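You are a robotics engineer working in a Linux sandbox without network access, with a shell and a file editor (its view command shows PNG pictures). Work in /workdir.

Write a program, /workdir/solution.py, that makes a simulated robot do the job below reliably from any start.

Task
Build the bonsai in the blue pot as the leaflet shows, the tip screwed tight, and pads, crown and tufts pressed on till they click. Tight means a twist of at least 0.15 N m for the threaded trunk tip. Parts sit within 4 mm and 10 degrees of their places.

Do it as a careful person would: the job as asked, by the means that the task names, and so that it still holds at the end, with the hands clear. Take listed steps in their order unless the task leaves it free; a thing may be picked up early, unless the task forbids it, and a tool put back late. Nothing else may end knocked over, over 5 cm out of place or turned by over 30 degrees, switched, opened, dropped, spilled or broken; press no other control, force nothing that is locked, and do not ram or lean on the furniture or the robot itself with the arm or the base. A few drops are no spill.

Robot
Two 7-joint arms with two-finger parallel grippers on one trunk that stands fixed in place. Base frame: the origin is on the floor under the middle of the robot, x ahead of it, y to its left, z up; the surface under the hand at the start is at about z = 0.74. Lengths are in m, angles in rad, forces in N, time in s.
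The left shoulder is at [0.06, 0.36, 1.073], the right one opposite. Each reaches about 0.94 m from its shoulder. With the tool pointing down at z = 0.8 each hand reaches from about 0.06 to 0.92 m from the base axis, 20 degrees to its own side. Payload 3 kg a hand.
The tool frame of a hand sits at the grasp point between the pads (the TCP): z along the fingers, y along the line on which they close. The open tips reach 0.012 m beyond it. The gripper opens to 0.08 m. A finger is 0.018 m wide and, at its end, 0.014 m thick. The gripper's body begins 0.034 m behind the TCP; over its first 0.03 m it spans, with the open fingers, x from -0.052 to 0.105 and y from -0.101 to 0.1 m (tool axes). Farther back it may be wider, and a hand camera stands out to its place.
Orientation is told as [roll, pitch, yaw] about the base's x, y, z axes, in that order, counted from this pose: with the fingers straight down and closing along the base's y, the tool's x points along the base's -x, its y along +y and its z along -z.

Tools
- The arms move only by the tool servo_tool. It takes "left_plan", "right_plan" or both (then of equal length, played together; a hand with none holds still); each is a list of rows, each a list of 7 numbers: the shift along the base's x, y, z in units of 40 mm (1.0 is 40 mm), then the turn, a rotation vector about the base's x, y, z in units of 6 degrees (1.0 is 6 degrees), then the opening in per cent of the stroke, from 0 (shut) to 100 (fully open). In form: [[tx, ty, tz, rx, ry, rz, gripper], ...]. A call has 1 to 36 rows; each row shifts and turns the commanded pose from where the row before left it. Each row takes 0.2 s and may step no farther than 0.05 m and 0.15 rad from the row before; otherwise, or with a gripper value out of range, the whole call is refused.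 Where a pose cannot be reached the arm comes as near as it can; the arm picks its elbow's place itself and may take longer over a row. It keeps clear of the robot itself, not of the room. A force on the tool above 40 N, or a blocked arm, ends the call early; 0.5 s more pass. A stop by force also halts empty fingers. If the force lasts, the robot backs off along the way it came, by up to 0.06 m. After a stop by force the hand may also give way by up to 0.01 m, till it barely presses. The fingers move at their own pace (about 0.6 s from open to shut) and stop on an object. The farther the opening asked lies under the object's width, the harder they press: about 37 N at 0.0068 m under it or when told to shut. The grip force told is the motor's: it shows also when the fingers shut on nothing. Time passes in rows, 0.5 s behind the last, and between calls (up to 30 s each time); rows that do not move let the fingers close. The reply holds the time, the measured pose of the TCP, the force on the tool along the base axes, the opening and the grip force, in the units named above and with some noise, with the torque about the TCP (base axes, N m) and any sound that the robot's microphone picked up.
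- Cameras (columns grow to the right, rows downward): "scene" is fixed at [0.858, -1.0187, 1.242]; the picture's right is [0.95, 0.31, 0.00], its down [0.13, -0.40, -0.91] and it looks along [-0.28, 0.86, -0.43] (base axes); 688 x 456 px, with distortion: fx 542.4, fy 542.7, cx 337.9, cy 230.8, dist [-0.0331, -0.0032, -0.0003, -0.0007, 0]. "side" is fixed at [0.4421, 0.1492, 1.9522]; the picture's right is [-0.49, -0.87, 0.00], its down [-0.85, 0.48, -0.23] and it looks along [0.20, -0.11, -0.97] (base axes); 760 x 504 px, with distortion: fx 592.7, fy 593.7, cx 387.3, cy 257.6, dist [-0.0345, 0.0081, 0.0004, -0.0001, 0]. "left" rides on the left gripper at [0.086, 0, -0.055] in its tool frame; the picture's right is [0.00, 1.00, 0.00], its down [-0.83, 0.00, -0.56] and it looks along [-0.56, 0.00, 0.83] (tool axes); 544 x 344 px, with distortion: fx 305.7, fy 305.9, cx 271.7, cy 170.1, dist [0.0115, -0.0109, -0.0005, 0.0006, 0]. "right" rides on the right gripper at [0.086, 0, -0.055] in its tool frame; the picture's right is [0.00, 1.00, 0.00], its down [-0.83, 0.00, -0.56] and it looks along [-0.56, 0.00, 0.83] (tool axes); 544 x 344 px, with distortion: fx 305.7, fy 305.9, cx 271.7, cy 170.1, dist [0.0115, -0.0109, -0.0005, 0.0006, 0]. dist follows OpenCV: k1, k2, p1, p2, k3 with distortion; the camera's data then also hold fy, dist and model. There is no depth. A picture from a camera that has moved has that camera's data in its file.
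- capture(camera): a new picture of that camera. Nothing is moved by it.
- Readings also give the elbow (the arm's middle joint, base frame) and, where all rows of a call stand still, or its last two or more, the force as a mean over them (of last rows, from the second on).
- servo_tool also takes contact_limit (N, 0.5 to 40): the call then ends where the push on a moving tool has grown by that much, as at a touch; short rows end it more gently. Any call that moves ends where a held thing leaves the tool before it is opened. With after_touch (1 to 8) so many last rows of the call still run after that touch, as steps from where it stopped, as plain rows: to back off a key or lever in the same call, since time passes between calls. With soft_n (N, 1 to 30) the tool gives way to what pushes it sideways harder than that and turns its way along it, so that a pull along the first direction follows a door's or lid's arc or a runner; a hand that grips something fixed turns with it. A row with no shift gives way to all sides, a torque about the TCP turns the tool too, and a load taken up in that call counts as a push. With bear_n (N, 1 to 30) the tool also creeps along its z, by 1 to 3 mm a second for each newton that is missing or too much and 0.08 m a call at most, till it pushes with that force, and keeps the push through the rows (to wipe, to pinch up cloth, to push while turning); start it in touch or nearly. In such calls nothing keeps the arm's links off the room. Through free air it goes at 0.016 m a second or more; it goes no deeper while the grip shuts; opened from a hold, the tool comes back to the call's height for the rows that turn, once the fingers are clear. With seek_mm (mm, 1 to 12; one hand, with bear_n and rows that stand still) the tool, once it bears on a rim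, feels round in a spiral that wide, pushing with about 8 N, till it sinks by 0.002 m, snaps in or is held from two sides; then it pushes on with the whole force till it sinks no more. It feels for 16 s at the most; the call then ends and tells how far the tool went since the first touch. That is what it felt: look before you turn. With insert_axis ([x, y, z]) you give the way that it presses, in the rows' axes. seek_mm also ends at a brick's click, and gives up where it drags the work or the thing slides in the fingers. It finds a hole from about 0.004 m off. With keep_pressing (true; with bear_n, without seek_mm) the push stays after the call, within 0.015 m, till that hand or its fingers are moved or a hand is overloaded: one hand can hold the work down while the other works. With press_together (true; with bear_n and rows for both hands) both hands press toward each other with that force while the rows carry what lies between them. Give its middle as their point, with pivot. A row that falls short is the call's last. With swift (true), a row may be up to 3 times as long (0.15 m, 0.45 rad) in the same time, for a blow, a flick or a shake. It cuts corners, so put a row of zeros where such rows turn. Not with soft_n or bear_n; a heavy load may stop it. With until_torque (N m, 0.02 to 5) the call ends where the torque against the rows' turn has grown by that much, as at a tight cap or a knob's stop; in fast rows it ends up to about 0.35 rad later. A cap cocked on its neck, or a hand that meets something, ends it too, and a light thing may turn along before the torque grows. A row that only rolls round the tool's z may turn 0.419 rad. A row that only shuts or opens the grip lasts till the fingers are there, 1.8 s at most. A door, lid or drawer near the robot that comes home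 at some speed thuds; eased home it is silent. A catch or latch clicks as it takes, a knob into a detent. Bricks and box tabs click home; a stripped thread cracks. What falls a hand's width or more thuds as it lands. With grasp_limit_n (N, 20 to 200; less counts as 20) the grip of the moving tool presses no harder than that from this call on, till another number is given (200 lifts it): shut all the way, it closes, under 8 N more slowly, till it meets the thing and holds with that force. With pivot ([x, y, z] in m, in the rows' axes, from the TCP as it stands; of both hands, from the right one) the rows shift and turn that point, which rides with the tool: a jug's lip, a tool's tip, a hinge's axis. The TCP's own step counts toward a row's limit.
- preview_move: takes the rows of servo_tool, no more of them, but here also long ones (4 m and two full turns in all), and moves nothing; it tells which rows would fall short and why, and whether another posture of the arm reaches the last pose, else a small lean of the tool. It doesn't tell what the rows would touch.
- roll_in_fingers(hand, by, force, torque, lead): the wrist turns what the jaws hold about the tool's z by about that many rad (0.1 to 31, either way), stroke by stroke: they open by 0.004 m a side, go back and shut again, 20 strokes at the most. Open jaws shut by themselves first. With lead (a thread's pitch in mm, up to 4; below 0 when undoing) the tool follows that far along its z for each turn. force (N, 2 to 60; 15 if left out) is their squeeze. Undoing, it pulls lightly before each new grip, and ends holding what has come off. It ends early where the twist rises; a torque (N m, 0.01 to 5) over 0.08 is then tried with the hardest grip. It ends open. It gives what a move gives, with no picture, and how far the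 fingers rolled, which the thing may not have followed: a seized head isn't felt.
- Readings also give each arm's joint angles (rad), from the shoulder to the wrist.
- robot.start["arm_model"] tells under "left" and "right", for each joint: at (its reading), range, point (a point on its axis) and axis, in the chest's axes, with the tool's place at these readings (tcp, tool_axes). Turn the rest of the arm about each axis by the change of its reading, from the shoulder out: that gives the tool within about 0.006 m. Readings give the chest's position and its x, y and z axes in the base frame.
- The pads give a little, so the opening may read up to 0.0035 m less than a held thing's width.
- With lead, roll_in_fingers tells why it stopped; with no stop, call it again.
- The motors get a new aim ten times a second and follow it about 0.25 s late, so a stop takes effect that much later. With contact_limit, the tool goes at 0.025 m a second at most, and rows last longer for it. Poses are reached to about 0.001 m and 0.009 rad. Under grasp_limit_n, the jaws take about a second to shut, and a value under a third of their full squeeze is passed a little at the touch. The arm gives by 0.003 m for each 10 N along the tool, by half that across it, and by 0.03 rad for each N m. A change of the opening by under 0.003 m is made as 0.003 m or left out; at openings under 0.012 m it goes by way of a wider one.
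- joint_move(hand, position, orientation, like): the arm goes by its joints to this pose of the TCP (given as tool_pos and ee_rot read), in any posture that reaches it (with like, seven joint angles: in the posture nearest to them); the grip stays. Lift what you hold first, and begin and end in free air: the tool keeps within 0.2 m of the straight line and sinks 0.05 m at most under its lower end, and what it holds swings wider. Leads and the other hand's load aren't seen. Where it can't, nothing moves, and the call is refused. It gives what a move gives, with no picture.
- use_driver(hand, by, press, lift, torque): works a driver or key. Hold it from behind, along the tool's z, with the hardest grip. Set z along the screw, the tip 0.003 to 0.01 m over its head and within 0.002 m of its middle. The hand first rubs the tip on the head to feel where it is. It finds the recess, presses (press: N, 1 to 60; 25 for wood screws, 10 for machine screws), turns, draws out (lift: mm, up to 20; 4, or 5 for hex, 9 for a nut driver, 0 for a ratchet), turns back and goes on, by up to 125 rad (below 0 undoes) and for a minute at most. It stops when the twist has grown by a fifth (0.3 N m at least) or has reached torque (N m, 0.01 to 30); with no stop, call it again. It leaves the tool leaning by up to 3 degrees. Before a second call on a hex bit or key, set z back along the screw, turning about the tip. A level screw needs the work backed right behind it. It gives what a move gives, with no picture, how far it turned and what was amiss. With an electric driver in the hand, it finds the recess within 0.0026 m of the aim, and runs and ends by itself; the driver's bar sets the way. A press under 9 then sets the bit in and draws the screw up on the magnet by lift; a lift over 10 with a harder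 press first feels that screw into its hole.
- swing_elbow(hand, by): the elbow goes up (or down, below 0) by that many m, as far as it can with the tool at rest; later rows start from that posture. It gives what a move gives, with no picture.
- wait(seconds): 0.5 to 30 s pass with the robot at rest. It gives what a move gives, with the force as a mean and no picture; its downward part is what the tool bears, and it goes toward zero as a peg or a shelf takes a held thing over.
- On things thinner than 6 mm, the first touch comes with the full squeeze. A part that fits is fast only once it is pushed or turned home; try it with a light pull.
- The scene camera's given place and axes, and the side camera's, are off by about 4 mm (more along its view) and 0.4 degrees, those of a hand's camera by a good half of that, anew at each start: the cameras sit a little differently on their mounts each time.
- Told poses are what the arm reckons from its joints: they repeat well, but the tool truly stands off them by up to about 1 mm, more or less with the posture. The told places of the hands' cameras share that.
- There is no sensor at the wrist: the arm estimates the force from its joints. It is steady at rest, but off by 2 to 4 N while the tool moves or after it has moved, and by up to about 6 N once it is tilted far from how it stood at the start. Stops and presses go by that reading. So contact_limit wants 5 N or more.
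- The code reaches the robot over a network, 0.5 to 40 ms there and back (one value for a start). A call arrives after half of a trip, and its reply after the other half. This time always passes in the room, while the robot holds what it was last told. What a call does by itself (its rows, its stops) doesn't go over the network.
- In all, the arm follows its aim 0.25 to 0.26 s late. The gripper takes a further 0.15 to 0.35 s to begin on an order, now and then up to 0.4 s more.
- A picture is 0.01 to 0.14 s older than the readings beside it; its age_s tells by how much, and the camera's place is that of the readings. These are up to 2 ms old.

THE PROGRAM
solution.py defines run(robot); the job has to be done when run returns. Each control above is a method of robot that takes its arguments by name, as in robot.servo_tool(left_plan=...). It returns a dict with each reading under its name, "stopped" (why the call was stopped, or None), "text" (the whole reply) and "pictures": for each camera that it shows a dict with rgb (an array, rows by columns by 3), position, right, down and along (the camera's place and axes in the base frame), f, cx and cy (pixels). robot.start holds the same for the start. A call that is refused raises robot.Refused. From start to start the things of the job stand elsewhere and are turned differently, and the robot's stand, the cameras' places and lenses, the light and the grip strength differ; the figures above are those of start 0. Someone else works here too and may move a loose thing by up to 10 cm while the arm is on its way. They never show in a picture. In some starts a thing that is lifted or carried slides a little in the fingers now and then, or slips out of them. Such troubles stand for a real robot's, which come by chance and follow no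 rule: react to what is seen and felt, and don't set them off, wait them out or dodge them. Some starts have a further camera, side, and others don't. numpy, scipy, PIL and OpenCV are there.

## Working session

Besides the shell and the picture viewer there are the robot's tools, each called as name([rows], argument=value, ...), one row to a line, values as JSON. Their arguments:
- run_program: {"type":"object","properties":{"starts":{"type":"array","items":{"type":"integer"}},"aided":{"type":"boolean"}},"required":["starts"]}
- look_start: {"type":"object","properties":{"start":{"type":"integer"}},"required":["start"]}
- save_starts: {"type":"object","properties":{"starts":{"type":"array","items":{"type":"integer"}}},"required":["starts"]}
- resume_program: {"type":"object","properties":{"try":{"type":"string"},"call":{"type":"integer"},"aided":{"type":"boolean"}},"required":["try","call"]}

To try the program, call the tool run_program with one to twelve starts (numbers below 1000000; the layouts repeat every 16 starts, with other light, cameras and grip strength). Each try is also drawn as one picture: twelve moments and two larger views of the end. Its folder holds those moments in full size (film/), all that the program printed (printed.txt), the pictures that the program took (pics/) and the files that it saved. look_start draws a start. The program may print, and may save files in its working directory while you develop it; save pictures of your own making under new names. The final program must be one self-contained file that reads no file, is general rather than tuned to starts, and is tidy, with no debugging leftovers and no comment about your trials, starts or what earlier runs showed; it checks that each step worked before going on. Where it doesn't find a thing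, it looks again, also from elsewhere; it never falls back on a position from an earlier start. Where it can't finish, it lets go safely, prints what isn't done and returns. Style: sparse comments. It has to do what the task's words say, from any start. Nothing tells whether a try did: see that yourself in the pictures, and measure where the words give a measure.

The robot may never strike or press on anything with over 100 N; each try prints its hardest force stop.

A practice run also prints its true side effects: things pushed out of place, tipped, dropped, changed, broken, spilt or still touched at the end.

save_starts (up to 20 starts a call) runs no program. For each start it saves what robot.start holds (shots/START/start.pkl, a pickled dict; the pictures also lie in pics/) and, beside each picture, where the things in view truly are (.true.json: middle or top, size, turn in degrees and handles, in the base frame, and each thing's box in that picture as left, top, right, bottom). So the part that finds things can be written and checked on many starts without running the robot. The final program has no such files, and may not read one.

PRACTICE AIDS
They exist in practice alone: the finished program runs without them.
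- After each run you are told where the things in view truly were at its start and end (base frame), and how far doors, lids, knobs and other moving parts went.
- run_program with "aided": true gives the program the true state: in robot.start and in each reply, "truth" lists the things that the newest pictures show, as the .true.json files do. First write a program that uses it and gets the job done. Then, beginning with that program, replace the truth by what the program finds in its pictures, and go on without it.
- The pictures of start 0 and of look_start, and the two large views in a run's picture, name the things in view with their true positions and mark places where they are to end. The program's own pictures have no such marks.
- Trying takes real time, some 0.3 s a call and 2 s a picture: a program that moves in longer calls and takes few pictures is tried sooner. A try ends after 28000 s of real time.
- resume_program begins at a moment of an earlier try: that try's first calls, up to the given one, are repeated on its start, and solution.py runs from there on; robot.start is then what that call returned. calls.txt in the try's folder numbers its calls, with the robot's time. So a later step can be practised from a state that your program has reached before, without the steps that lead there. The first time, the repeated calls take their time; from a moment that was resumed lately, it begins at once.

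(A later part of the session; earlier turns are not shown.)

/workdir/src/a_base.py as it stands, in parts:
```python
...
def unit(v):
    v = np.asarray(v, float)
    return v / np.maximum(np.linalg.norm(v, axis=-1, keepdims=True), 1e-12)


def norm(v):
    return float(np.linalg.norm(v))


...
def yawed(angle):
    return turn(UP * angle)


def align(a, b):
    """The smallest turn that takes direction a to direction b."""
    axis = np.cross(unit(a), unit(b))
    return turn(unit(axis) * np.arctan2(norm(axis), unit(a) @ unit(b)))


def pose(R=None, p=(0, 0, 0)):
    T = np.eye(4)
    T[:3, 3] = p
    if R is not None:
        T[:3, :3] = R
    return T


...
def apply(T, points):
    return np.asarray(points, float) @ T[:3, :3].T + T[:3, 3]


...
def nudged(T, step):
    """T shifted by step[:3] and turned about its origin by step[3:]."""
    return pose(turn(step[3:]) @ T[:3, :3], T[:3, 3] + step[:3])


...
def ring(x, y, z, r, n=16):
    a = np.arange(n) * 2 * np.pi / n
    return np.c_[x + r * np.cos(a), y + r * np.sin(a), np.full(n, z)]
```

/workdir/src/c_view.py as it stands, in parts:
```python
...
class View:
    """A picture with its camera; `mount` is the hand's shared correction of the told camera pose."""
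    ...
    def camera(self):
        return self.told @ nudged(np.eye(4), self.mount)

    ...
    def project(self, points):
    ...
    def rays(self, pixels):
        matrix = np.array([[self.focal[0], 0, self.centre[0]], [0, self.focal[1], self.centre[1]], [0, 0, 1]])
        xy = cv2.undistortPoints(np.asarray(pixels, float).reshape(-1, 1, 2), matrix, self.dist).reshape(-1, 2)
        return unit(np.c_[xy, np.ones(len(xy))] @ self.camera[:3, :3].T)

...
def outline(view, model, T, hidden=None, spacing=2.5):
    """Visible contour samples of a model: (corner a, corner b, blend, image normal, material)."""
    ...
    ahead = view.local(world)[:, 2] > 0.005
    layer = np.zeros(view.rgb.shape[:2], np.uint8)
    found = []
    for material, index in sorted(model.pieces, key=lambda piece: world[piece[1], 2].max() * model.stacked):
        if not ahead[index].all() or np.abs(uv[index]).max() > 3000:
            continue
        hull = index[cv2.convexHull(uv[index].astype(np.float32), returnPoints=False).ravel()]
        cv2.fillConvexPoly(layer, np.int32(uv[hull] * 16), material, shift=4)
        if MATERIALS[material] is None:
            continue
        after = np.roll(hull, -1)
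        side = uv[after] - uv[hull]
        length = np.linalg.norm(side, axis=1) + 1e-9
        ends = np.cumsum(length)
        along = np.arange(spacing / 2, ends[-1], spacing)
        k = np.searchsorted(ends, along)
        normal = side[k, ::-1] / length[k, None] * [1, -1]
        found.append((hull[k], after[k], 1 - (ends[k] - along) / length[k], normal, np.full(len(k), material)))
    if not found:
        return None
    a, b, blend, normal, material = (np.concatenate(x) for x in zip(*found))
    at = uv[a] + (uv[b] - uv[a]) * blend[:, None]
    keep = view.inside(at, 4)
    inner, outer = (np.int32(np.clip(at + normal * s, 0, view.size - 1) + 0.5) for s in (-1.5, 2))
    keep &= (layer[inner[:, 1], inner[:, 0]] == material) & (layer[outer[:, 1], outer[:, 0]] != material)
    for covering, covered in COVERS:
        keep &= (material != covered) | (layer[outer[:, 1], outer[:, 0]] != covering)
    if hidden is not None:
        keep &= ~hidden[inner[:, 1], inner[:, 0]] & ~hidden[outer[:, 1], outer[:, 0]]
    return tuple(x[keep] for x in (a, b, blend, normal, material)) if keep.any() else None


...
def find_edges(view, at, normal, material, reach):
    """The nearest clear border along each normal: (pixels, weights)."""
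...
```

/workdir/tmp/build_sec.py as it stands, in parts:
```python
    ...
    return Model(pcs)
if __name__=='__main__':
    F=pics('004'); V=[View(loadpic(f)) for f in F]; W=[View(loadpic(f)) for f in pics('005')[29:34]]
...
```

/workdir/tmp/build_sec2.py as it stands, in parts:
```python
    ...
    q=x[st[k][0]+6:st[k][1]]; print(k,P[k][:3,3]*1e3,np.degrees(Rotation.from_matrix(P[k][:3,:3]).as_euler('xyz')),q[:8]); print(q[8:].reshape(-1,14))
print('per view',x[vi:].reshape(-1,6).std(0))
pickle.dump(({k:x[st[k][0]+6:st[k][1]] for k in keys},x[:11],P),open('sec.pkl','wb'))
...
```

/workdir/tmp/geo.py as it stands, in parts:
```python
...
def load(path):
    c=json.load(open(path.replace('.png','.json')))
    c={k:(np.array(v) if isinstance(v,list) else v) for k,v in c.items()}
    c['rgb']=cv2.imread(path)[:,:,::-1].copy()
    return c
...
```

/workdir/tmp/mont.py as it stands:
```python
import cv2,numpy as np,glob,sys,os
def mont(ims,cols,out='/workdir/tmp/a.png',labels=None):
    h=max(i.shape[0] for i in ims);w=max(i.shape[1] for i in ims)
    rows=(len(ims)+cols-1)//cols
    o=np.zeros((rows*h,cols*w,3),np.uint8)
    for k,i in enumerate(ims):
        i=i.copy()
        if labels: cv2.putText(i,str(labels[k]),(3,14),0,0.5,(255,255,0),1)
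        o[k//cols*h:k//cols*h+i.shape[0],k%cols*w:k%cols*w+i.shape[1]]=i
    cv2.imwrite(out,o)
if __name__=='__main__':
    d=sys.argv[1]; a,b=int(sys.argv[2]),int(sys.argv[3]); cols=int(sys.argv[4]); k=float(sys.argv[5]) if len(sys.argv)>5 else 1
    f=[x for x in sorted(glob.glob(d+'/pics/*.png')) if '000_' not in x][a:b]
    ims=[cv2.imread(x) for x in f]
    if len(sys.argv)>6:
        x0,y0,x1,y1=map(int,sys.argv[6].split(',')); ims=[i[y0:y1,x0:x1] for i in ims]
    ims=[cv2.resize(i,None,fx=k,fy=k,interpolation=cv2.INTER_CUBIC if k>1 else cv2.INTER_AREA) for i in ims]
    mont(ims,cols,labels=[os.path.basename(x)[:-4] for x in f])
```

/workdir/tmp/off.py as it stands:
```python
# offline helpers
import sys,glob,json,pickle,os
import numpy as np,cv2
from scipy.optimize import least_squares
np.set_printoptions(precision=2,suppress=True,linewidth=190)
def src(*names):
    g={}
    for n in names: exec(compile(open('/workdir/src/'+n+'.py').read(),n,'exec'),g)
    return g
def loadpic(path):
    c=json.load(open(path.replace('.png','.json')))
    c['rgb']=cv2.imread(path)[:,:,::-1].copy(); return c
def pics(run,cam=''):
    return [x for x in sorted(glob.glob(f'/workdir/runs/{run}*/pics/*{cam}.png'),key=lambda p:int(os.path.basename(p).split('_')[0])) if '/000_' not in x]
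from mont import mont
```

View /workdir/tmp/a.png

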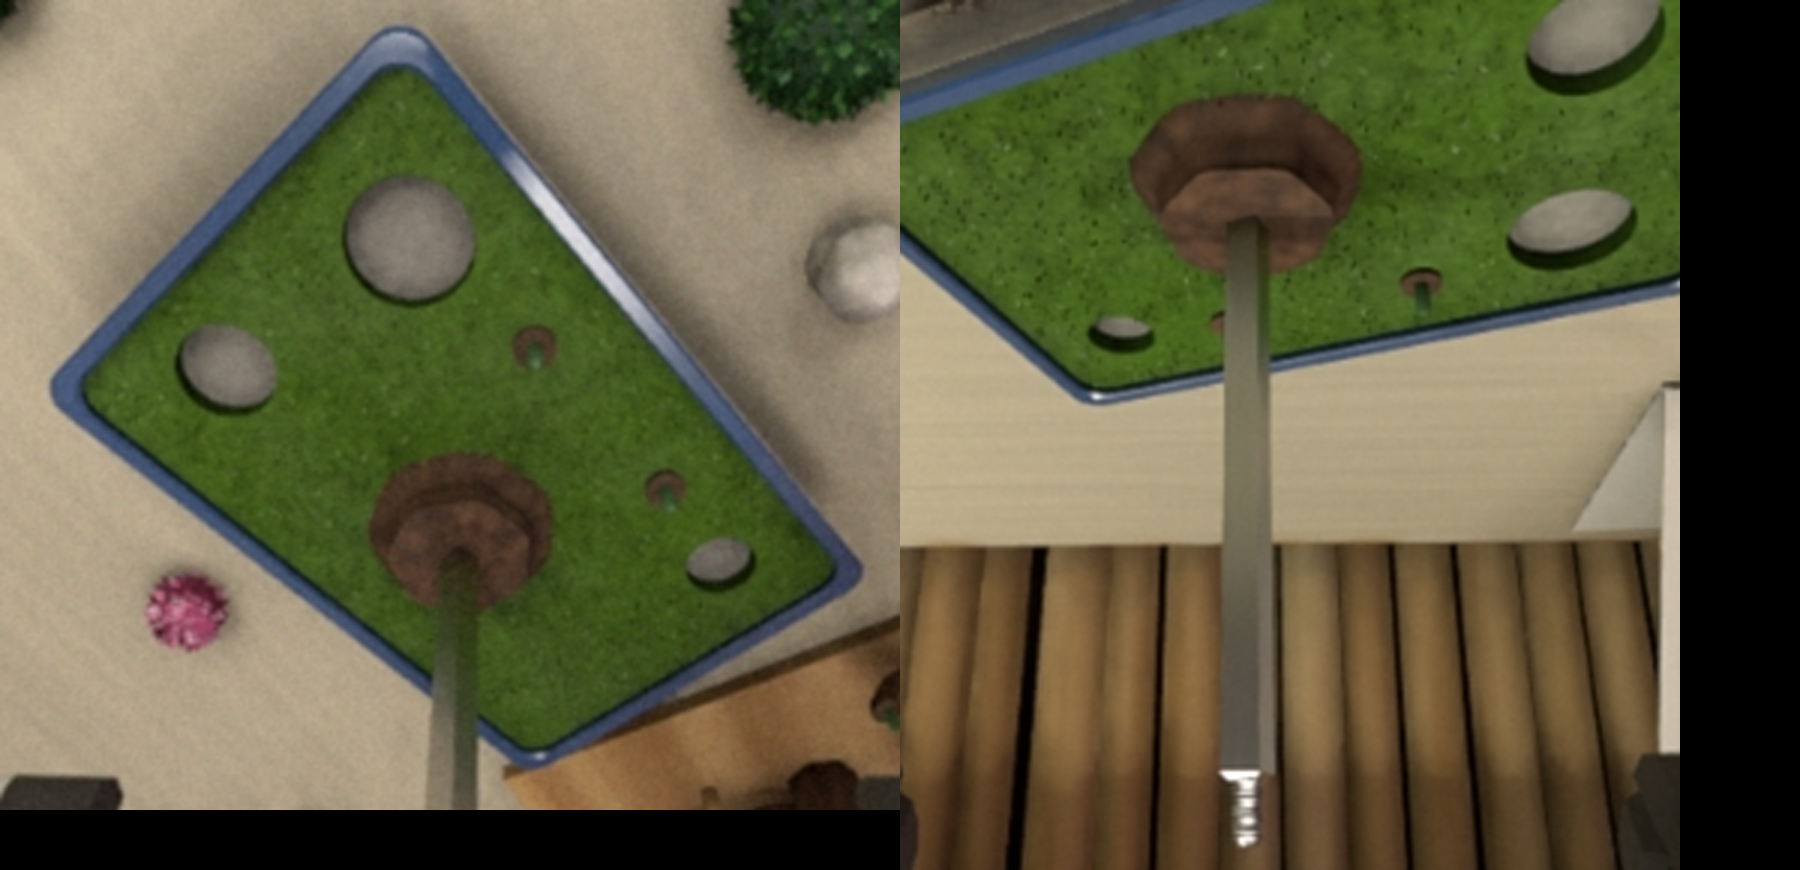

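```bash
cd /workdir/tmp; python3 - <<'E'
import re
s=open('/workdir/src/c_view.py').read()
s=s.replace('''    for covering, covered in COVERS:
        keep &= (material != covered) | (layer[outer[:, 1], outer[:, 0]] != covering)
''','''    beyond = layer[outer[:, 1], outer[:, 0]]
    keep &= beyond != BLANK
    for covering, covered in COVERS:
        keep &= (material != covered) | (beyond != covering)
''').replace("if MATERIALS[material] is None:","if material == BLANK:")
open('/workdir/src/c_view.py','w').write(s)
E
cat > build_all.py <<'E'
from off import *
from scipy.interpolate import CubicSpline
G=src('a_base','c_view'); globals().update(G)
BARK,DISC,HOLE,PEG,RIM,INMOSS,STEEL,LEAF,BLOSSOM,STONE,BLANK=range(1,12)
A=np.array
G['BLANK']=BLANK
G['MATERIALS']={BARK:A([-.33,-.33,-.33]),DISC:A([.4,.3,.4]),HOLE:A([-.4,-.3,-.4]),PEG:A([-1.5,1.5,0.]),RIM:A([0,-1.,1]),INMOSS:A([0,-1.,1]),STEEL:np.zeros(3),
 LEAF:A([-.6,0,-.2]),BLOSSOM:A([.5,-1,0]),STONE:np.zeros(3)}
G['COVERS']=[(DISC,BARK),(HOLE,DISC),(PEG,BARK),(STEEL,INMOSS),(STEEL,RIM),(PEG,INMOSS)]
class Model:
    stacked=1
    def __init__(s,pieces):
        s.points=np.vstack([p for _,p in pieces])*MM; k=np.cumsum([0]+[len(p) for _,p in pieces])
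        s.pieces=[(m,np.arange(k[i],k[i+1])) for i,(m,_) in enumerate(pieces)]
def tube(nodes,r0,r1,n=12):
    c=np.array(nodes); P=CubicSpline(np.linspace(0,1,len(c)),c,bc_type='natural')(np.linspace(0,1,n+1))
    d=unit(np.gradient(P,axis=0)); u=unit(np.cross(UP,c[-1]-c[0])); u=unit(u-d*(d@u)[:,None]); w=np.cross(d,u)
    a=np.arange(12)*np.pi/6; r=np.linspace(r0,r1,n+1)
    R=P[:,None]+r[:,None,None]*(u[:,None]*np.cos(a)[:,None]+w[:,None]*np.sin(a)[:,None])
    return [np.vstack(R[i:i+2]) for i in range(n)]
def lathe(x,y,prof,n=16): return np.vstack([ring(x,y,z,r,n) for z,r in prof])
def peg(x,y,z,sh):
    hole,pr,pl,cr,ct=sh
    return [(BARK,lathe(x,y,[(z-ct,cr),(z,cr)])),(PEG,lathe(x,y,[(z,pr),(z+pl-1,pr),(z+pl,pr-1)],12))]
def section(q,sh):
    h=q[0]; hole=sh[0]
    pcs=[(BARK,np.vstack([ring(q[1],q[2],0,q[3]),ring(q[4],q[5],h,q[7])])),(DISC,ring(q[4],q[5],h+.01,q[6],32)),
      (HOLE,np.array([[x*hole,y*hole,h+.02] for x in(-1,1) for y in(-1,1)]))]
    for t in q[8:].reshape(-1,17):
        c=t[:15].reshape(5,3); x,y,z=c[4]
        pcs+=[(BARK,p) for p in tube([*c[:4],c[4]-[0,0,3]],t[15],t[16])]+peg(x,y,z,sh)
    return Model(pcs)
def box(x0,x1,y0,y1,z0,z1): return np.array([[x,y,z] for x in(x0,x1) for y in(y0,y1) for z in(z0,z1)],float)
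def pot(q,sh):
    X,Y,w,zr,zm=q[:5]; pcs=[]
    for s in(-1,1):
        pcs+=[(RIM,np.vstack([box(-X+12,X-12,s*(Y-w),s*(Y-w),zm,zr),box(-X+12,X-12,s*Y,s*Y,zr,zr)])),(RIM,np.vstack([box(s*(X-w),s*(X-w),-Y+12,Y-12,zm,zr),box(s*X,s*X,-Y+12,Y-12,zr,zr)]))]
        pcs+=[(BLANK,box(s*(X-14),s*(X+2),t*(Y-14),t*(Y+2),zm,zr+1)) for t in(-1,1)]
    for x,y,r in q[5:14].reshape(3,3): pcs.append((INMOSS,ring(x,y,zm,r,32)))
    for x,y in q[14:18].reshape(2,2): pcs+=[(INMOSS,lathe(x,y,[(zm,q[18]),(q[19],q[18])])),(BLANK,lathe(x,y,[(q[19],2),(q[19]+9,2)]))]
    x,y,hw,zs,sr,zt,rb,zb,rt=q[20:29]
    pcs+=[(INMOSS,lathe(x,y,[(zm,rb),(zb,rt)])),(STEEL,box(x-hw,x+hw,y-hw,y+hw,zb,zs)),(STEEL,lathe(x,y,[(zs,sr),(zt-1,sr),(zt,sr-1)])),(BLANK,box(x-4,x+4,y-4,y+4,zb,zb+.1))]
    return Model(pcs)
def rev(mat,zs):
    return lambda q,sh: Model([(mat,np.vstack([ring(0,0,z*q[0],r,24) for z,r in zip(zs,q[1:])]))])
def tip(q,sh):
    return Model([(BARK,lathe(0,0,[(0,q[0]),(q[1],q[2]),(q[3],q[4])])),*peg(0,0,q[5],sh),(BARK,lathe(0,0,[(q[3],q[4]),(q[5],4)]))])
if __name__=='__main__':
    old,_,P0=pickle.load(open('sec.pkl','rb'))
    S={};B={}
    for k,q in old.items():
        n=list(q[:8])
        if k=='red': n=[25,0,0,21,-4,0,17,19]
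        for t in q[8:].reshape(-1,14):
            c=t[:12].reshape(4,3).copy()
            if k=='red': c[:,:2]=(c[:,:2]+[-3.5,3])@yawed(np.radians(2))[:2,:2].T
            for u in(0,.3,.6,.85): n+=list((1-u)**3*c[0]+3*u*(1-u)**2*c[1]+3*u*u*(1-u)*c[2]+u**3*c[3])
            n+=[*c[3],6,3.2]
        S[k]=np.array(n,float);B[k]=section
    S['pot']=A([105,70,5,47,44, 66,-34,17,74,28,13,-73,-35,10.5, 22.6,-40,-37.5,-40,6,45, -8.6,16.4,3.8,185,2.5,199,29,60,21.]);B['pot']=pot
    S['pad']=A([21,17,24,24,18,7.]);B['pad']=rev(LEAF,[0,.25,.5,.8,1])
    S['tuft']=A([20,8,12.5,13,10,4.]);B['tuft']=rev(BLOSSOM,[0,.25,.5,.8,1])
    S['tip']=A([13,14,11,24,5.5,27.]);B['tip']=tip
    sh=A([4.1,2,8.8,5.8,3.1])
    L=lambda r,a,b:pics(r)[a:b]
    up=lambda x,y,z,yaw:pose(yawed(np.radians(yaw)),[x,y,z])
    flat=[5,5,.01,.01,.01,50];free=[5,5,5,200,200,200]
    def fromtruth(c,yaw,ref):  # same board offsets as start 0
        return up(*c,yaw)
    bodies=[('yellow',P0['yellow'],flat,[(f,'0l') for f in L('004',0,8)]),('white',P0['white'],flat,[(f,'0l') for f in L('004',8,16)]),
      ('blue',P0['blue'],flat,[(f,'0l') for f in L('004',16,24)]),('orange',P0['orange'],flat,[(f,'0l') for f in L('004',24,32)]),
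      ('red',up(.5208,.4005,.749,-178),flat,[(f,'6l') for f in L('007',0,7)]),('yellow',up(.5208,.5005,.749,-3.8),flat,[(f,'6l') for f in L('007',7,14)]),
      ('blue',up(.5209,.3055,.749,-91.3),flat,[(f,'6l') for f in L('007',14,21)]),
      ('pot',up(.72,-.035,.74,-78),flat,[(f,'0r') for f in L('005',0,9)]),('pot',up(.736,.109,.74,110),flat,[(f,'6l') for f in L('007',21,30)]),
      ('pad',up(.539,-.296,.74,0),[5,5,.01,.01,.01,.01],[(f,'0r') for f in L('005',9,12)]),('tuft',up(.581,-.191,.74,0),[5,5,.01,.01,.01,.01],[(f,'0r') for f in L('005',12,15)])]
    tv=[View(loadpic(f)) for f in L('005',22,29)]
    def tri(obs):
        M_=np.zeros((3,3));b=np.zeros(3)
        for v,uv in obs:
            d=v.rays(uv)[0];M=np.eye(3)-np.outer(d,d);M_+=M;b+=M@v.camera[:3,3]
        return np.linalg.solve(M_,b)
    a=lambda k,x,y:(tv[k],(190+(x%352)/2.2,100+(y%308)/2.2))
    base=tri([a(3,628,1080),a(4,916,1013),a(5,1158,1041)]);top=tri([a(0,1164,766),a(3,497,1106),a(5,1300,1066)])
    print(base,top,norm(top-base))
    bodies.append(('tip',pose(align(UP,top-base),base),free,[(f,'0l') for f in L('005',22,29)]))
    names=list(S);mounts=['0l','0r','6l']
    allv=[(i,View(loadpic(f)),mounts.index(m)) for i,b in enumerate(bodies) for f,m in b[3]]; told=[v.told.copy() for _,v,_ in allv]
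    x0=[np.zeros(18),sh];sig=[np.tile([3,3,3,5,5,5],3),np.ones(5)];st={};i=23
    for k in names:
        st[k]=slice(i,i+len(S[k]));i+=len(S[k]);x0.append(S[k]);s=np.full(len(S[k]),3.)
        if B[k] is section:
            for b in range(8,len(s),17): s[b:b+3]=1;s[b+15:b+17]=1
        sig.append(s)
    pi=i
    for b in bodies: x0.append(np.zeros(6));sig.append(b[2]);i+=6
    vi=i;x0.append(np.zeros(6*len(allv)));sig.append(np.tile([.2,.2,.2,.5,.5,.5],len(allv)))
    x0=np.concatenate(x0);sig=np.concatenate(sig);x=x0.copy()
    def unpack(x):
        M={k:B[k](x[st[k]],x[18:23]) for k in names}
        P=[nudged(b[1],x[pi+6*j:pi+6*j+6]*1e-3) for j,b in enumerate(bodies)]
        for j,(i,v,m) in enumerate(allv):
            v.mount=x[6*m:6*m+6]*1e-3; v.told=nudged(told[j],x[vi+6*j:vi+6*j+6]*1e-3)
        return M,P
    for it,reach in enumerate([9,8,6,5,4,4,3,3,3,2,2]):
        M,P=unpack(x); obs=[]
        for i,v,_ in allv:
            md=M[bodies[i][0]];a_,b,bl,n,m=outline(v,md,P[i]); Wd=apply(P[i],md.points); X=Wd[a_]+(Wd[b]-Wd[a_])*bl[:,None]
            soft=bodies[i][0] in('pad','tuft')
            e,w=find_edges(v,v.project(X),n,m,max(reach,5) if soft else reach); obs.append((a_,b,bl,n,e,w*np.select([m==BARK,m==RIM,m==STEEL,(m==LEAF)|(m==BLOSSOM)],[.6,.5,.6,.15],1.5),m))
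        def res(x):
            M,P=unpack(x); r=[]; Wd=[apply(P[i],M[b[0]].points) for i,b in enumerate(bodies)]
            for (k,v,_),(a,b,bl,n,e,w,m) in zip(allv,obs):
                X=Wd[k][a]+(Wd[k][b]-Wd[k][a])*bl[:,None]; r.append(((v.project(X)-e)*n).sum(1))
            return np.concatenate(r)
        import scipy.sparse as sp
        w0=np.concatenate([o[5] for o in obs]); r=res(x); mm=np.concatenate([o[6] for o in obs])
        cols=[];vid=np.concatenate([np.full(len(o[0]),j) for j,o in enumerate(obs)])
        for i in range(vi):
            d=np.zeros(len(x));d[i]=.01;cols.append(sp.csc_matrix(((res(x+d)-r)/.01)[:,None]))
        Jv=sp.lil_matrix((len(r),6*len(allv)))
        for i in range(6):
            d=np.zeros(len(x));d[vi+i::6]=.01;Jv[np.arange(len(r)),6*vid+i]=(res(x+d)-r)/.01
        J=sp.hstack(cols+[Jv.tocsc()]).tocsr();dx=np.zeros(len(x))
        scale=np.where((mm==LEAF)|(mm==BLOSSOM),4,max(reach*.25,.5))
        for _ in range(6):
            rr=r+J@dx; w=w0**2/(1+(rr/scale)**2); JW=J.T.multiply(w).tocsr()
            dx=-np.linalg.solve((JW@J).toarray()+np.diag(sig**-2.),JW@r+(x-x0)/sig**2)
        x+=dx
        print(it,A([np.median(np.abs(r[(mm==m)&(w0>0)])) for m in range(1,10)]),x[:18],flush=True)
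    M,P=unpack(x);print(x[18:23])
    for k in names:
        q=x[st[k]]
        if B[k] is section: print(k,q[:8]);print(q[8:].reshape(-1,17))
        else: print(k,q)
    for b,p in zip(bodies,P): print(b[0],p[:3,3]*1e3,np.degrees(Rotation.from_matrix(p[:3,:3]).as_euler('xyz')),p[:3,2])
    print('per view',x[vi:].reshape(-1,6).std(0))
    pickle.dump(({k:x[st[k]] for k in names},x[:23],P),open('all.pkl','wb'))
    ims=[]
    for bi,o in ((4,1),(4,4),(5,3),(6,2),(7,0),(8,3),(9,2),(10,1),(11,0),(11,2)):
        i,v,_=[t for t in allv if t[0]==bi][o]; md=M[bodies[i][0]];a,b,bl,n,m=outline(v,md,P[i]); Wd=apply(P[i],md.points); uv=v.project(Wd[a]+(Wd[b]-Wd[a])*bl[:,None])
        c=(uv.min(0)+uv.max(0))/2;k=340/max(np.ptp(uv,axis=0)); Mx=A([[k,0,190-k*c[0]],[0,k,190-k*c[1]]])
        im=cv2.warpAffine(np.uint8(v.rgb[:,:,::-1]),Mx,(380,380),flags=cv2.INTER_CUBIC)
        for u in (uv-c)*k+190: cv2.circle(im,(int(u[0]+.5),int(u[1]+.5)),0,(255,255,0),-1)
        ims.append(im)
    mont(ims,5)
E
time python3 build_all.py
```

```text
[0.52 0.15 0.76] [0.5  0.12 0.74] 0.03975971625354571
0 [1.67 0.99 0.89 1.02 1.88 1.5  1.08 3.97 2.88] [ 1.09 -1.2  -1.72 -5.94 -3.94  3.9  -0.7  -0.14  0.46  4.42  5.22 -3.27 -0.31  4.68 -1.83  3.85  0.27  0.33]
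1 [0.56 0.16 0.12 0.26 0.33 0.33 0.39 1.21 1.11] [ 1.21 -1.09 -1.66 -5.13 -4.45  4.59 -0.65 -0.11  0.93  3.97  5.   -3.3  -0.16  4.53 -0.91  2.59 -0.28  1.27]
2 [0.5  0.12 0.11 0.18 0.33 0.24 0.35 1.07 0.99] [ 1.14 -1.15 -1.63 -5.48 -4.07  3.9  -0.6  -0.14  0.96  3.82  4.69 -2.63 -0.19  4.49 -0.88  2.38 -0.13  1.28]
3 [0.47 0.11 0.1  0.17 0.33 0.23 0.32 1.06 0.98] [ 1.09 -1.2  -1.62 -5.72 -3.82  3.47 -0.56 -0.12  0.94  3.87  4.5  -2.35 -0.21  4.47 -0.89  2.26 -0.05  1.14]
4 [0.45 0.1  0.1  0.17 0.33 0.23 0.3  1.09 0.95] [ 1.07 -1.26 -1.6  -5.98 -3.72  3.25 -0.56 -0.18  0.92  3.7   4.44 -2.12 -0.23  4.4  -0.9   2.    0.08  0.99]
5 [0.44 0.1  0.09 0.17 0.34 0.23 0.29 1.04 0.98] [ 1.07 -1.28 -1.59 -6.11 -3.75  3.22 -0.56 -0.17  0.92  3.72  4.43 -2.07 -0.23  4.39 -0.9   1.96  0.05  0.96]
6 [0.42 0.09 0.09 0.17 0.34 0.23 0.28 1.05 0.97] [ 1.05 -1.31 -1.57 -6.25 -3.65  3.   -0.54 -0.19  0.9   3.64  4.33 -1.81 -0.24  4.34 -0.89  1.78  0.12  0.76]
7 [0.41 0.09 0.08 0.17 0.34 0.22 0.27 1.02 1.01] [ 1.04 -1.31 -1.58 -6.23 -3.56  2.87 -0.54 -0.19  0.88  3.63  4.3  -1.73 -0.24  4.35 -0.91  1.83  0.11  0.77]
8 [0.41 0.09 0.08 0.17 0.34 0.22 0.27 1.01 0.96] [ 1.03 -1.3  -1.59 -6.2  -3.51  2.76 -0.53 -0.2   0.88  3.62  4.28 -1.72 -0.25  4.34 -0.91  1.8   0.14  0.73]
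9 [0.38 0.09 0.08 0.17 0.34 0.23 0.26 1.04 0.98] [ 0.97 -1.32 -1.57 -6.22 -3.2   2.14 -0.52 -0.24  0.85  3.43  4.25 -1.8  -0.26  4.28 -0.9   1.57  0.21  0.33]
10 [0.37 0.09 0.08 0.17 0.34 0.22 0.26 1.03 0.95] [ 0.97 -1.32 -1.58 -6.23 -3.19  2.17 -0.53 -0.22  0.84  3.47  4.26 -1.81 -0.27  4.28 -0.91  1.6   0.23  0.34]
[4.16 2.06 8.96 5.94 3.38]
yellow [25.5  -3.89  0.13 19.1   4.05 -0.98 15.43 17.6 ]
[[ 17.86  -5.52  13.94  57.77  -5.31   9.89  82.09 -15.02   9.09 103.43 -21.68  19.2  105.02 -22.22  27.9    5.34   2.87]
 [ 16.26   1.87  13.35  54.44   9.36   4.4   72.14  25.02  10.03  80.51  32.83  15.95  86.76  34.32  28.     4.37   3.69]]
white [25.54  2.05  2.95 16.36 -3.03 -0.01 12.69 14.95]
[[-10.63  -1.34  13.16 -31.52   0.13  10.41 -44.82  -4.89  10.35 -54.22  -7.67  16.84 -56.73  -8.38  27.51   5.79   2.48]]
blue [25.4   4.06 -0.79 17.91  1.99  3.02 13.98 16.2 ]
[[  3.85  14.01  13.47   8.01  43.61  10.36  18.96  59.46   9.51  25.62  70.7   16.14  27.35  74.73  27.81   5.6    2.76]
 [ -0.49  12.58  12.5   -7.85  46.6    8.82 -20.75  57.52   9.59 -28.73  65.37  15.18 -30.19  70.68  27.96   4.43   3.83]]
orange [25.77 -2.76 -0.02 15.1   0.01  0.   10.95 13.19]
[[10.9  -1.03 12.57 26.39 -8.67 11.85 43.27 -7.69 11.79 49.78 -6.86 17.93 52.56 -8.   28.12  5.31  2.97]]
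red [25.5  -0.01 -0.12 21.09 -4.1  -0.01 16.8  18.96]
[[ -20.94    8.25   12.34  -53.63   10.69   10.93  -71.27   24.28   10.08  -83.95   31.84   17.57  -88.58   33.29   28.07    5.96    3.29]
 [ -22.22    1.83   14.71  -57.02    3.06    9.19  -82.7   -14.79    8.65  -98.8   -24.04   16.79 -105.27  -25.15   28.1     6.14    3.21]]
pot [105.81  70.47   5.8   46.26  42.83  66.55 -34.3   16.8   74.58  28.19  13.75 -72.4  -36.33  10.72  24.27 -40.46 -36.36 -40.36   5.8   45.56  -8.1   16.     4.03 186.55   2.92 199.46  28.74
  57.16  21.01]
pad [23.72 21.3  26.07 25.48 21.07  7.  ]
tuft [21.48  9.62 13.92 14.2  11.61  4.52]
tip [13.2  15.29 12.94 26.25  7.42 30.37]
yellow [570.33 350.58 749.  ] [ 0.   -0.   -3.91] [-0. -0.  1.]
white [496.45 264.79 740.  ] [-0.  -0.  75.8] [-0. -0.  1.]
blue [570.51 155.48 749.  ] [  0.    0.  -91.4] [-0. -0.  1.]
orange [683.54 189.57 749.  ] [ 0.   -0.    3.45] [-0. -0.  1.]
red [519.51 399.93 749.  ] [   0.    -0.  -177.7] [0. 0. 1.]
yellow [519.58 499.9  749.  ] [-0.   -0.   -3.76] [-0.  0.  1.]
blue [519.61 305.08 749.  ] [  0.   -0.  -91.2] [-0.  0.  1.]
pot [720.34 -34.08 740.  ] [  0.     0.   -78.33] [-0. -0.  1.]
pot [736.14 109.08 740.  ] [ -0.     0.   110.16] [-0.  0.  1.]
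pad [ 538.22 -294.77  740.  ] [-0. -0. -0.] [-0.  0.  1.]
tuft [ 579.63 -189.96  740.  ] [-0. -0.  0.] [-0.  0.  1.]
tip [516.07 151.2  756.3 ] [114.09 -25.48 -39.3 ] [-0.44 -0.82 -0.37]
per view [0.1  0.15 0.09 0.19 0.15 0.13]
real	1m11.048s
user	1m9.217s
sys	0m0.650s
```

View /workdir/tmp/a.png

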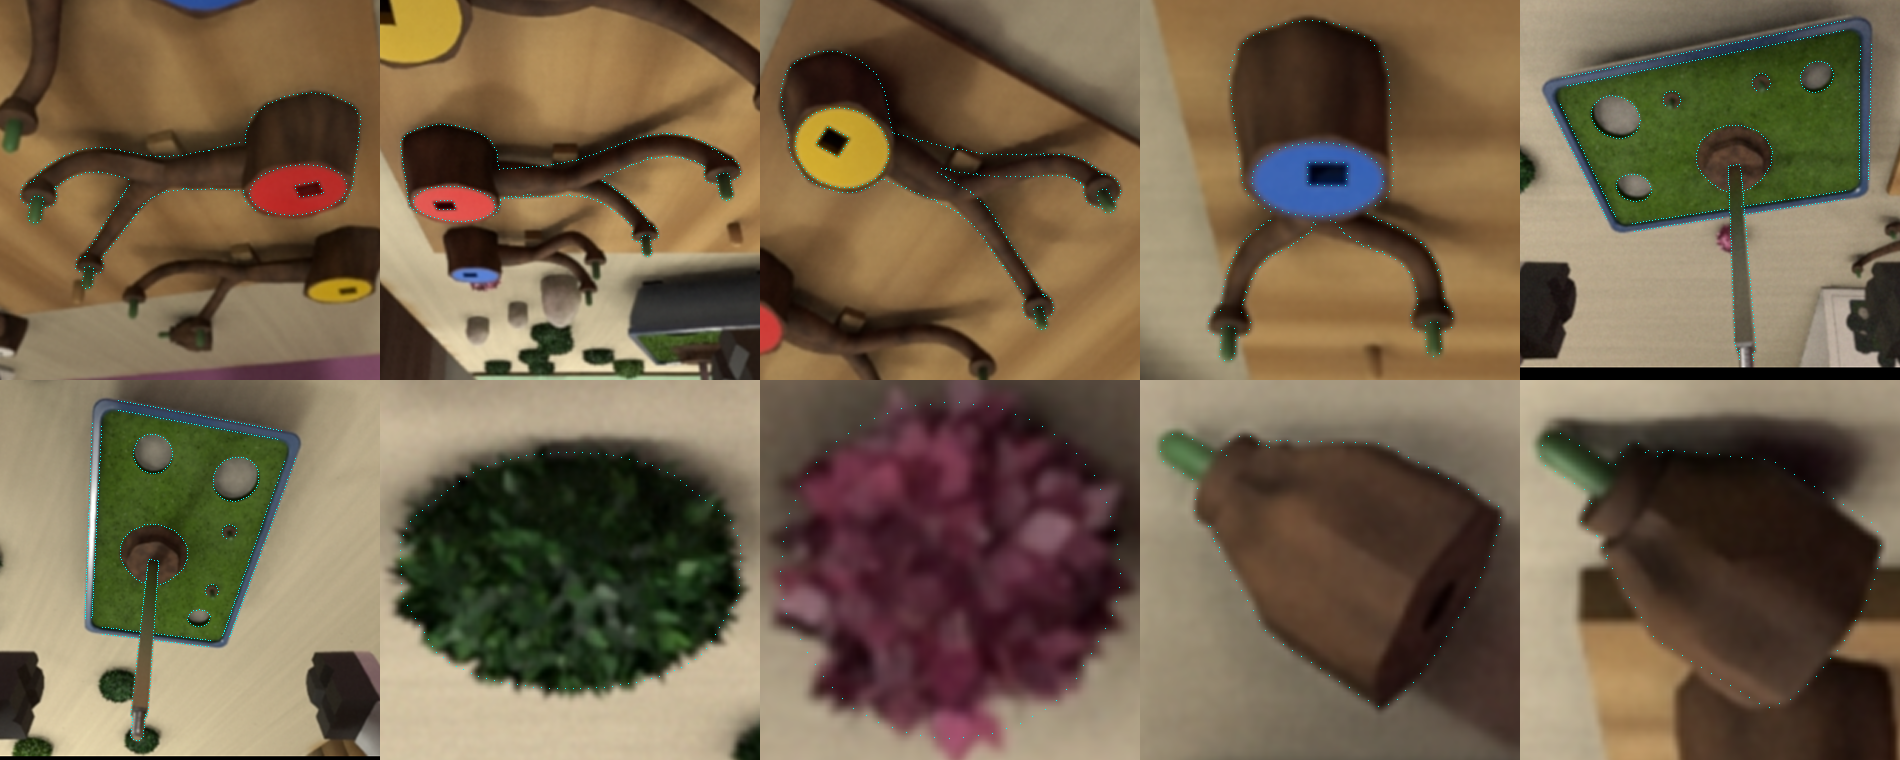

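```bash
cd /workdir/tmp; cp all.pkl all1.pkl; python3 - <<'E'
s=open('build_all.py').read()
s=s.replace("    L=lambda r,a,b","""    S,_,P1=pickle.load(open('all1.pkl','rb')); S={k:v*.991 for k,v in S.items()}
    PEGS=dict(yellow=[(104,-22),(86,34)],white=[(-56,-8)],blue=[(27,74),(-30,70)],orange=[(52,-8)],red=[(-88,33),(-104,-25)])
    FORK=dict(yellow=(52,-2,11),blue=(1,40,11),red=(-51,6,11))
    for k,pg in PEGS.items():
        t=S[k][8:].reshape(-1,17)
        for j,p in enumerate(pg):
            t[j,12:14]=p
            if k in FORK: t[j,3:6]=FORK[k]; t[j,0:3]=t[:,0:3].mean(0); t[j,15]=6.5
    S['pot'][[5,6,8,9,11,12,14,15,16,17,20,21]]=[66,-34,74,28,-72,-36,24,-40,-36,-40,-8,16]
    L=lambda r,a,b""")
s=s.replace("s[b+15:b+17]=1\n","s[b+15:b+17]=1;s[b+12:b+14]=.02\n        if k=='pot': s[[5,6,8,9,11,12,14,15,16,17,20,21]]=.01\n")
s=s.replace("x0=[np.zeros(18),sh];sig=[np.tile([3,3,3,5,5,5],3),np.ones(5)];st={};i=23","x0=[np.zeros(18),sh,np.zeros(9)];sig=[np.tile([3,3,3,5,5,5],3),np.ones(5),np.tile([10,3,3],3)];st={};i=32")
s=s.replace("v.mount=x[6*m:6*m+6]*1e-3;","v.focal=A([305.7,305.9])*(1+x[23+3*m]*1e-3);v.centre=A([271.7,170.1])+x[24+3*m:26+3*m];v.mount=x[6*m:6*m+6]*1e-3;")
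s=s.replace("print(x[18:23])","print(x[18:23],'intr',x[23:32])").replace("[9,8,6,5,4,4,3,3,3,2,2]","[9,8,6,5,4,4,3,3,2]").replace("print(it,","it>6 and print(it,")
open('build_all2.py','w').write(s)
E
time python3 build_all2.py
```

```text
[0.52 0.15 0.76] [0.5  0.12 0.74] 0.03975971625354571
7 [0.36 0.09 0.09 0.18 0.34 0.24 0.27 1.   1.  ] [ 1.03 -1.38  1.06 -2.6  -3.26  2.75 -0.64 -0.11  2.17  4.47  3.52 -1.58 -0.25  4.21  1.79  3.48 -0.95  0.92]
8 [0.35 0.09 0.09 0.18 0.34 0.24 0.26 1.01 0.96] [ 0.99 -1.4   1.05 -2.92 -2.86  2.3  -0.65 -0.07  1.98  3.57  3.55 -1.66 -0.25  4.13  1.86  2.96 -0.74  0.61]
[4.11 2.04 8.87 5.88 3.35] intr [-4.46  0.17 -1.23  0.74 -0.36 -0.06 -4.74 -0.3  -0.69]
yellow [25.48 -3.87  0.12 18.89  4.02 -0.97 15.28 17.45]
[[ 17.15   1.58  12.57  53.11  -2.88  10.43  82.77 -15.49   9.34 105.49 -22.09  22.04 104.   -22.    27.85   5.97   2.17]
 [ 16.12  -1.3   13.11  47.46  -3.82  10.85  69.67  22.54   9.57  81.51  33.38  18.4   85.99  34.    27.91   5.25   3.1 ]]
white [25.58  2.09  2.96 16.08 -2.97  0.01 12.55 14.8 ]
[[-10.67  -1.03  13.2  -31.77   0.22  10.55 -44.21  -4.63  10.55 -53.93  -7.39  17.2  -56.01  -8.    27.56   5.75   2.39]]
blue [25.38  3.99 -0.86 17.66  1.95  2.99 13.85 16.07]
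[[  0.02  13.32  12.64   5.09  39.33  10.69  18.72  59.     9.69  25.95  71.34  17.53  27.    74.    27.78   6.09   2.27]
 [  1.13  13.23  13.44   4.11  39.31  10.19 -19.14  56.01   9.16 -29.71  66.45  17.53 -30.    70.    27.91   5.66   2.89]]
orange [25.68 -2.75 -0.02 14.92  0.01 -0.   10.83 13.06]
[[11.06 -1.09 12.66 25.89 -8.59 11.93 42.95 -7.68 11.91 49.28 -6.84 17.98 52.   -8.   27.97  5.25  2.93]]
red [25.48  0.   -0.02 20.85 -4.06  0.05 16.65 18.82]
[[ -21.46    4.61   13.54  -48.37    6.11   11.06  -72.02   25.13   10.65  -84.8    31.85   19.47  -87.99   33.     27.98    6.35    2.83]
 [ -21.58    4.13   13.31  -51.79    6.94   10.59  -81.82  -14.63    8.81  -98.74  -24.23   17.87 -104.01  -25.     28.09    6.34    2.96]]
pot [105.04  69.97   5.77  46.96  43.54  66.   -34.    16.68  74.    28.    13.65 -72.   -36.    10.65  24.   -40.   -36.   -40.     5.75  46.32  -8.    16.     3.99 186.08   2.89 198.61  28.53
  57.79  20.85]
pad [23.91 22.69 25.88 25.28 20.88  6.94]
tuft [21.45  9.65 13.91 14.09 11.62  4.93]
tip [12.98 15.19 12.77 26.16  7.25 30.08]
yellow [570.6  350.61 749.  ] [ 0.   -0.   -3.91] [-0. -0.  1.]
white [496.37 264.52 740.  ] [-0.   -0.   76.05] [-0. -0.  1.]
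blue [570.75 155.47 749.  ] [ -0.     0.   -91.46] [ 0. -0.  1.]
orange [683.71 189.56 749.  ] [ 0.   -0.    3.53] [-0. -0.  1.]
red [519.86 400.02 749.  ] [   0.     -0.   -177.82] [0. 0. 1.]
yellow [519.9  499.91 749.  ] [-0.   -0.   -3.76] [-0.  0.  1.]
blue [519.86 305.06 749.  ] [  0.    -0.   -91.26] [-0.  0.  1.]
pot [720.32 -34.07 740.  ] [  0.     0.   -78.32] [-0. -0.  1.]
pot [736.2 109.1 740. ] [  0.     0.   110.16] [-0.  0.  1.]
pad [ 538.44 -294.83  740.  ] [-0. -0. -0.] [-0.  0.  1.]
tuft [ 579.87 -190.05  740.  ] [0. 0. 0.] [ 0. -0.  1.]
tip [515.88 151.05 756.26] [114.48 -26.73 -39.92] [-0.44 -0.82 -0.37]
per view [0.1  0.16 0.11 0.21 0.17 0.13]
real	1m0.771s
user	0m59.839s
sys	0m0.409s
```

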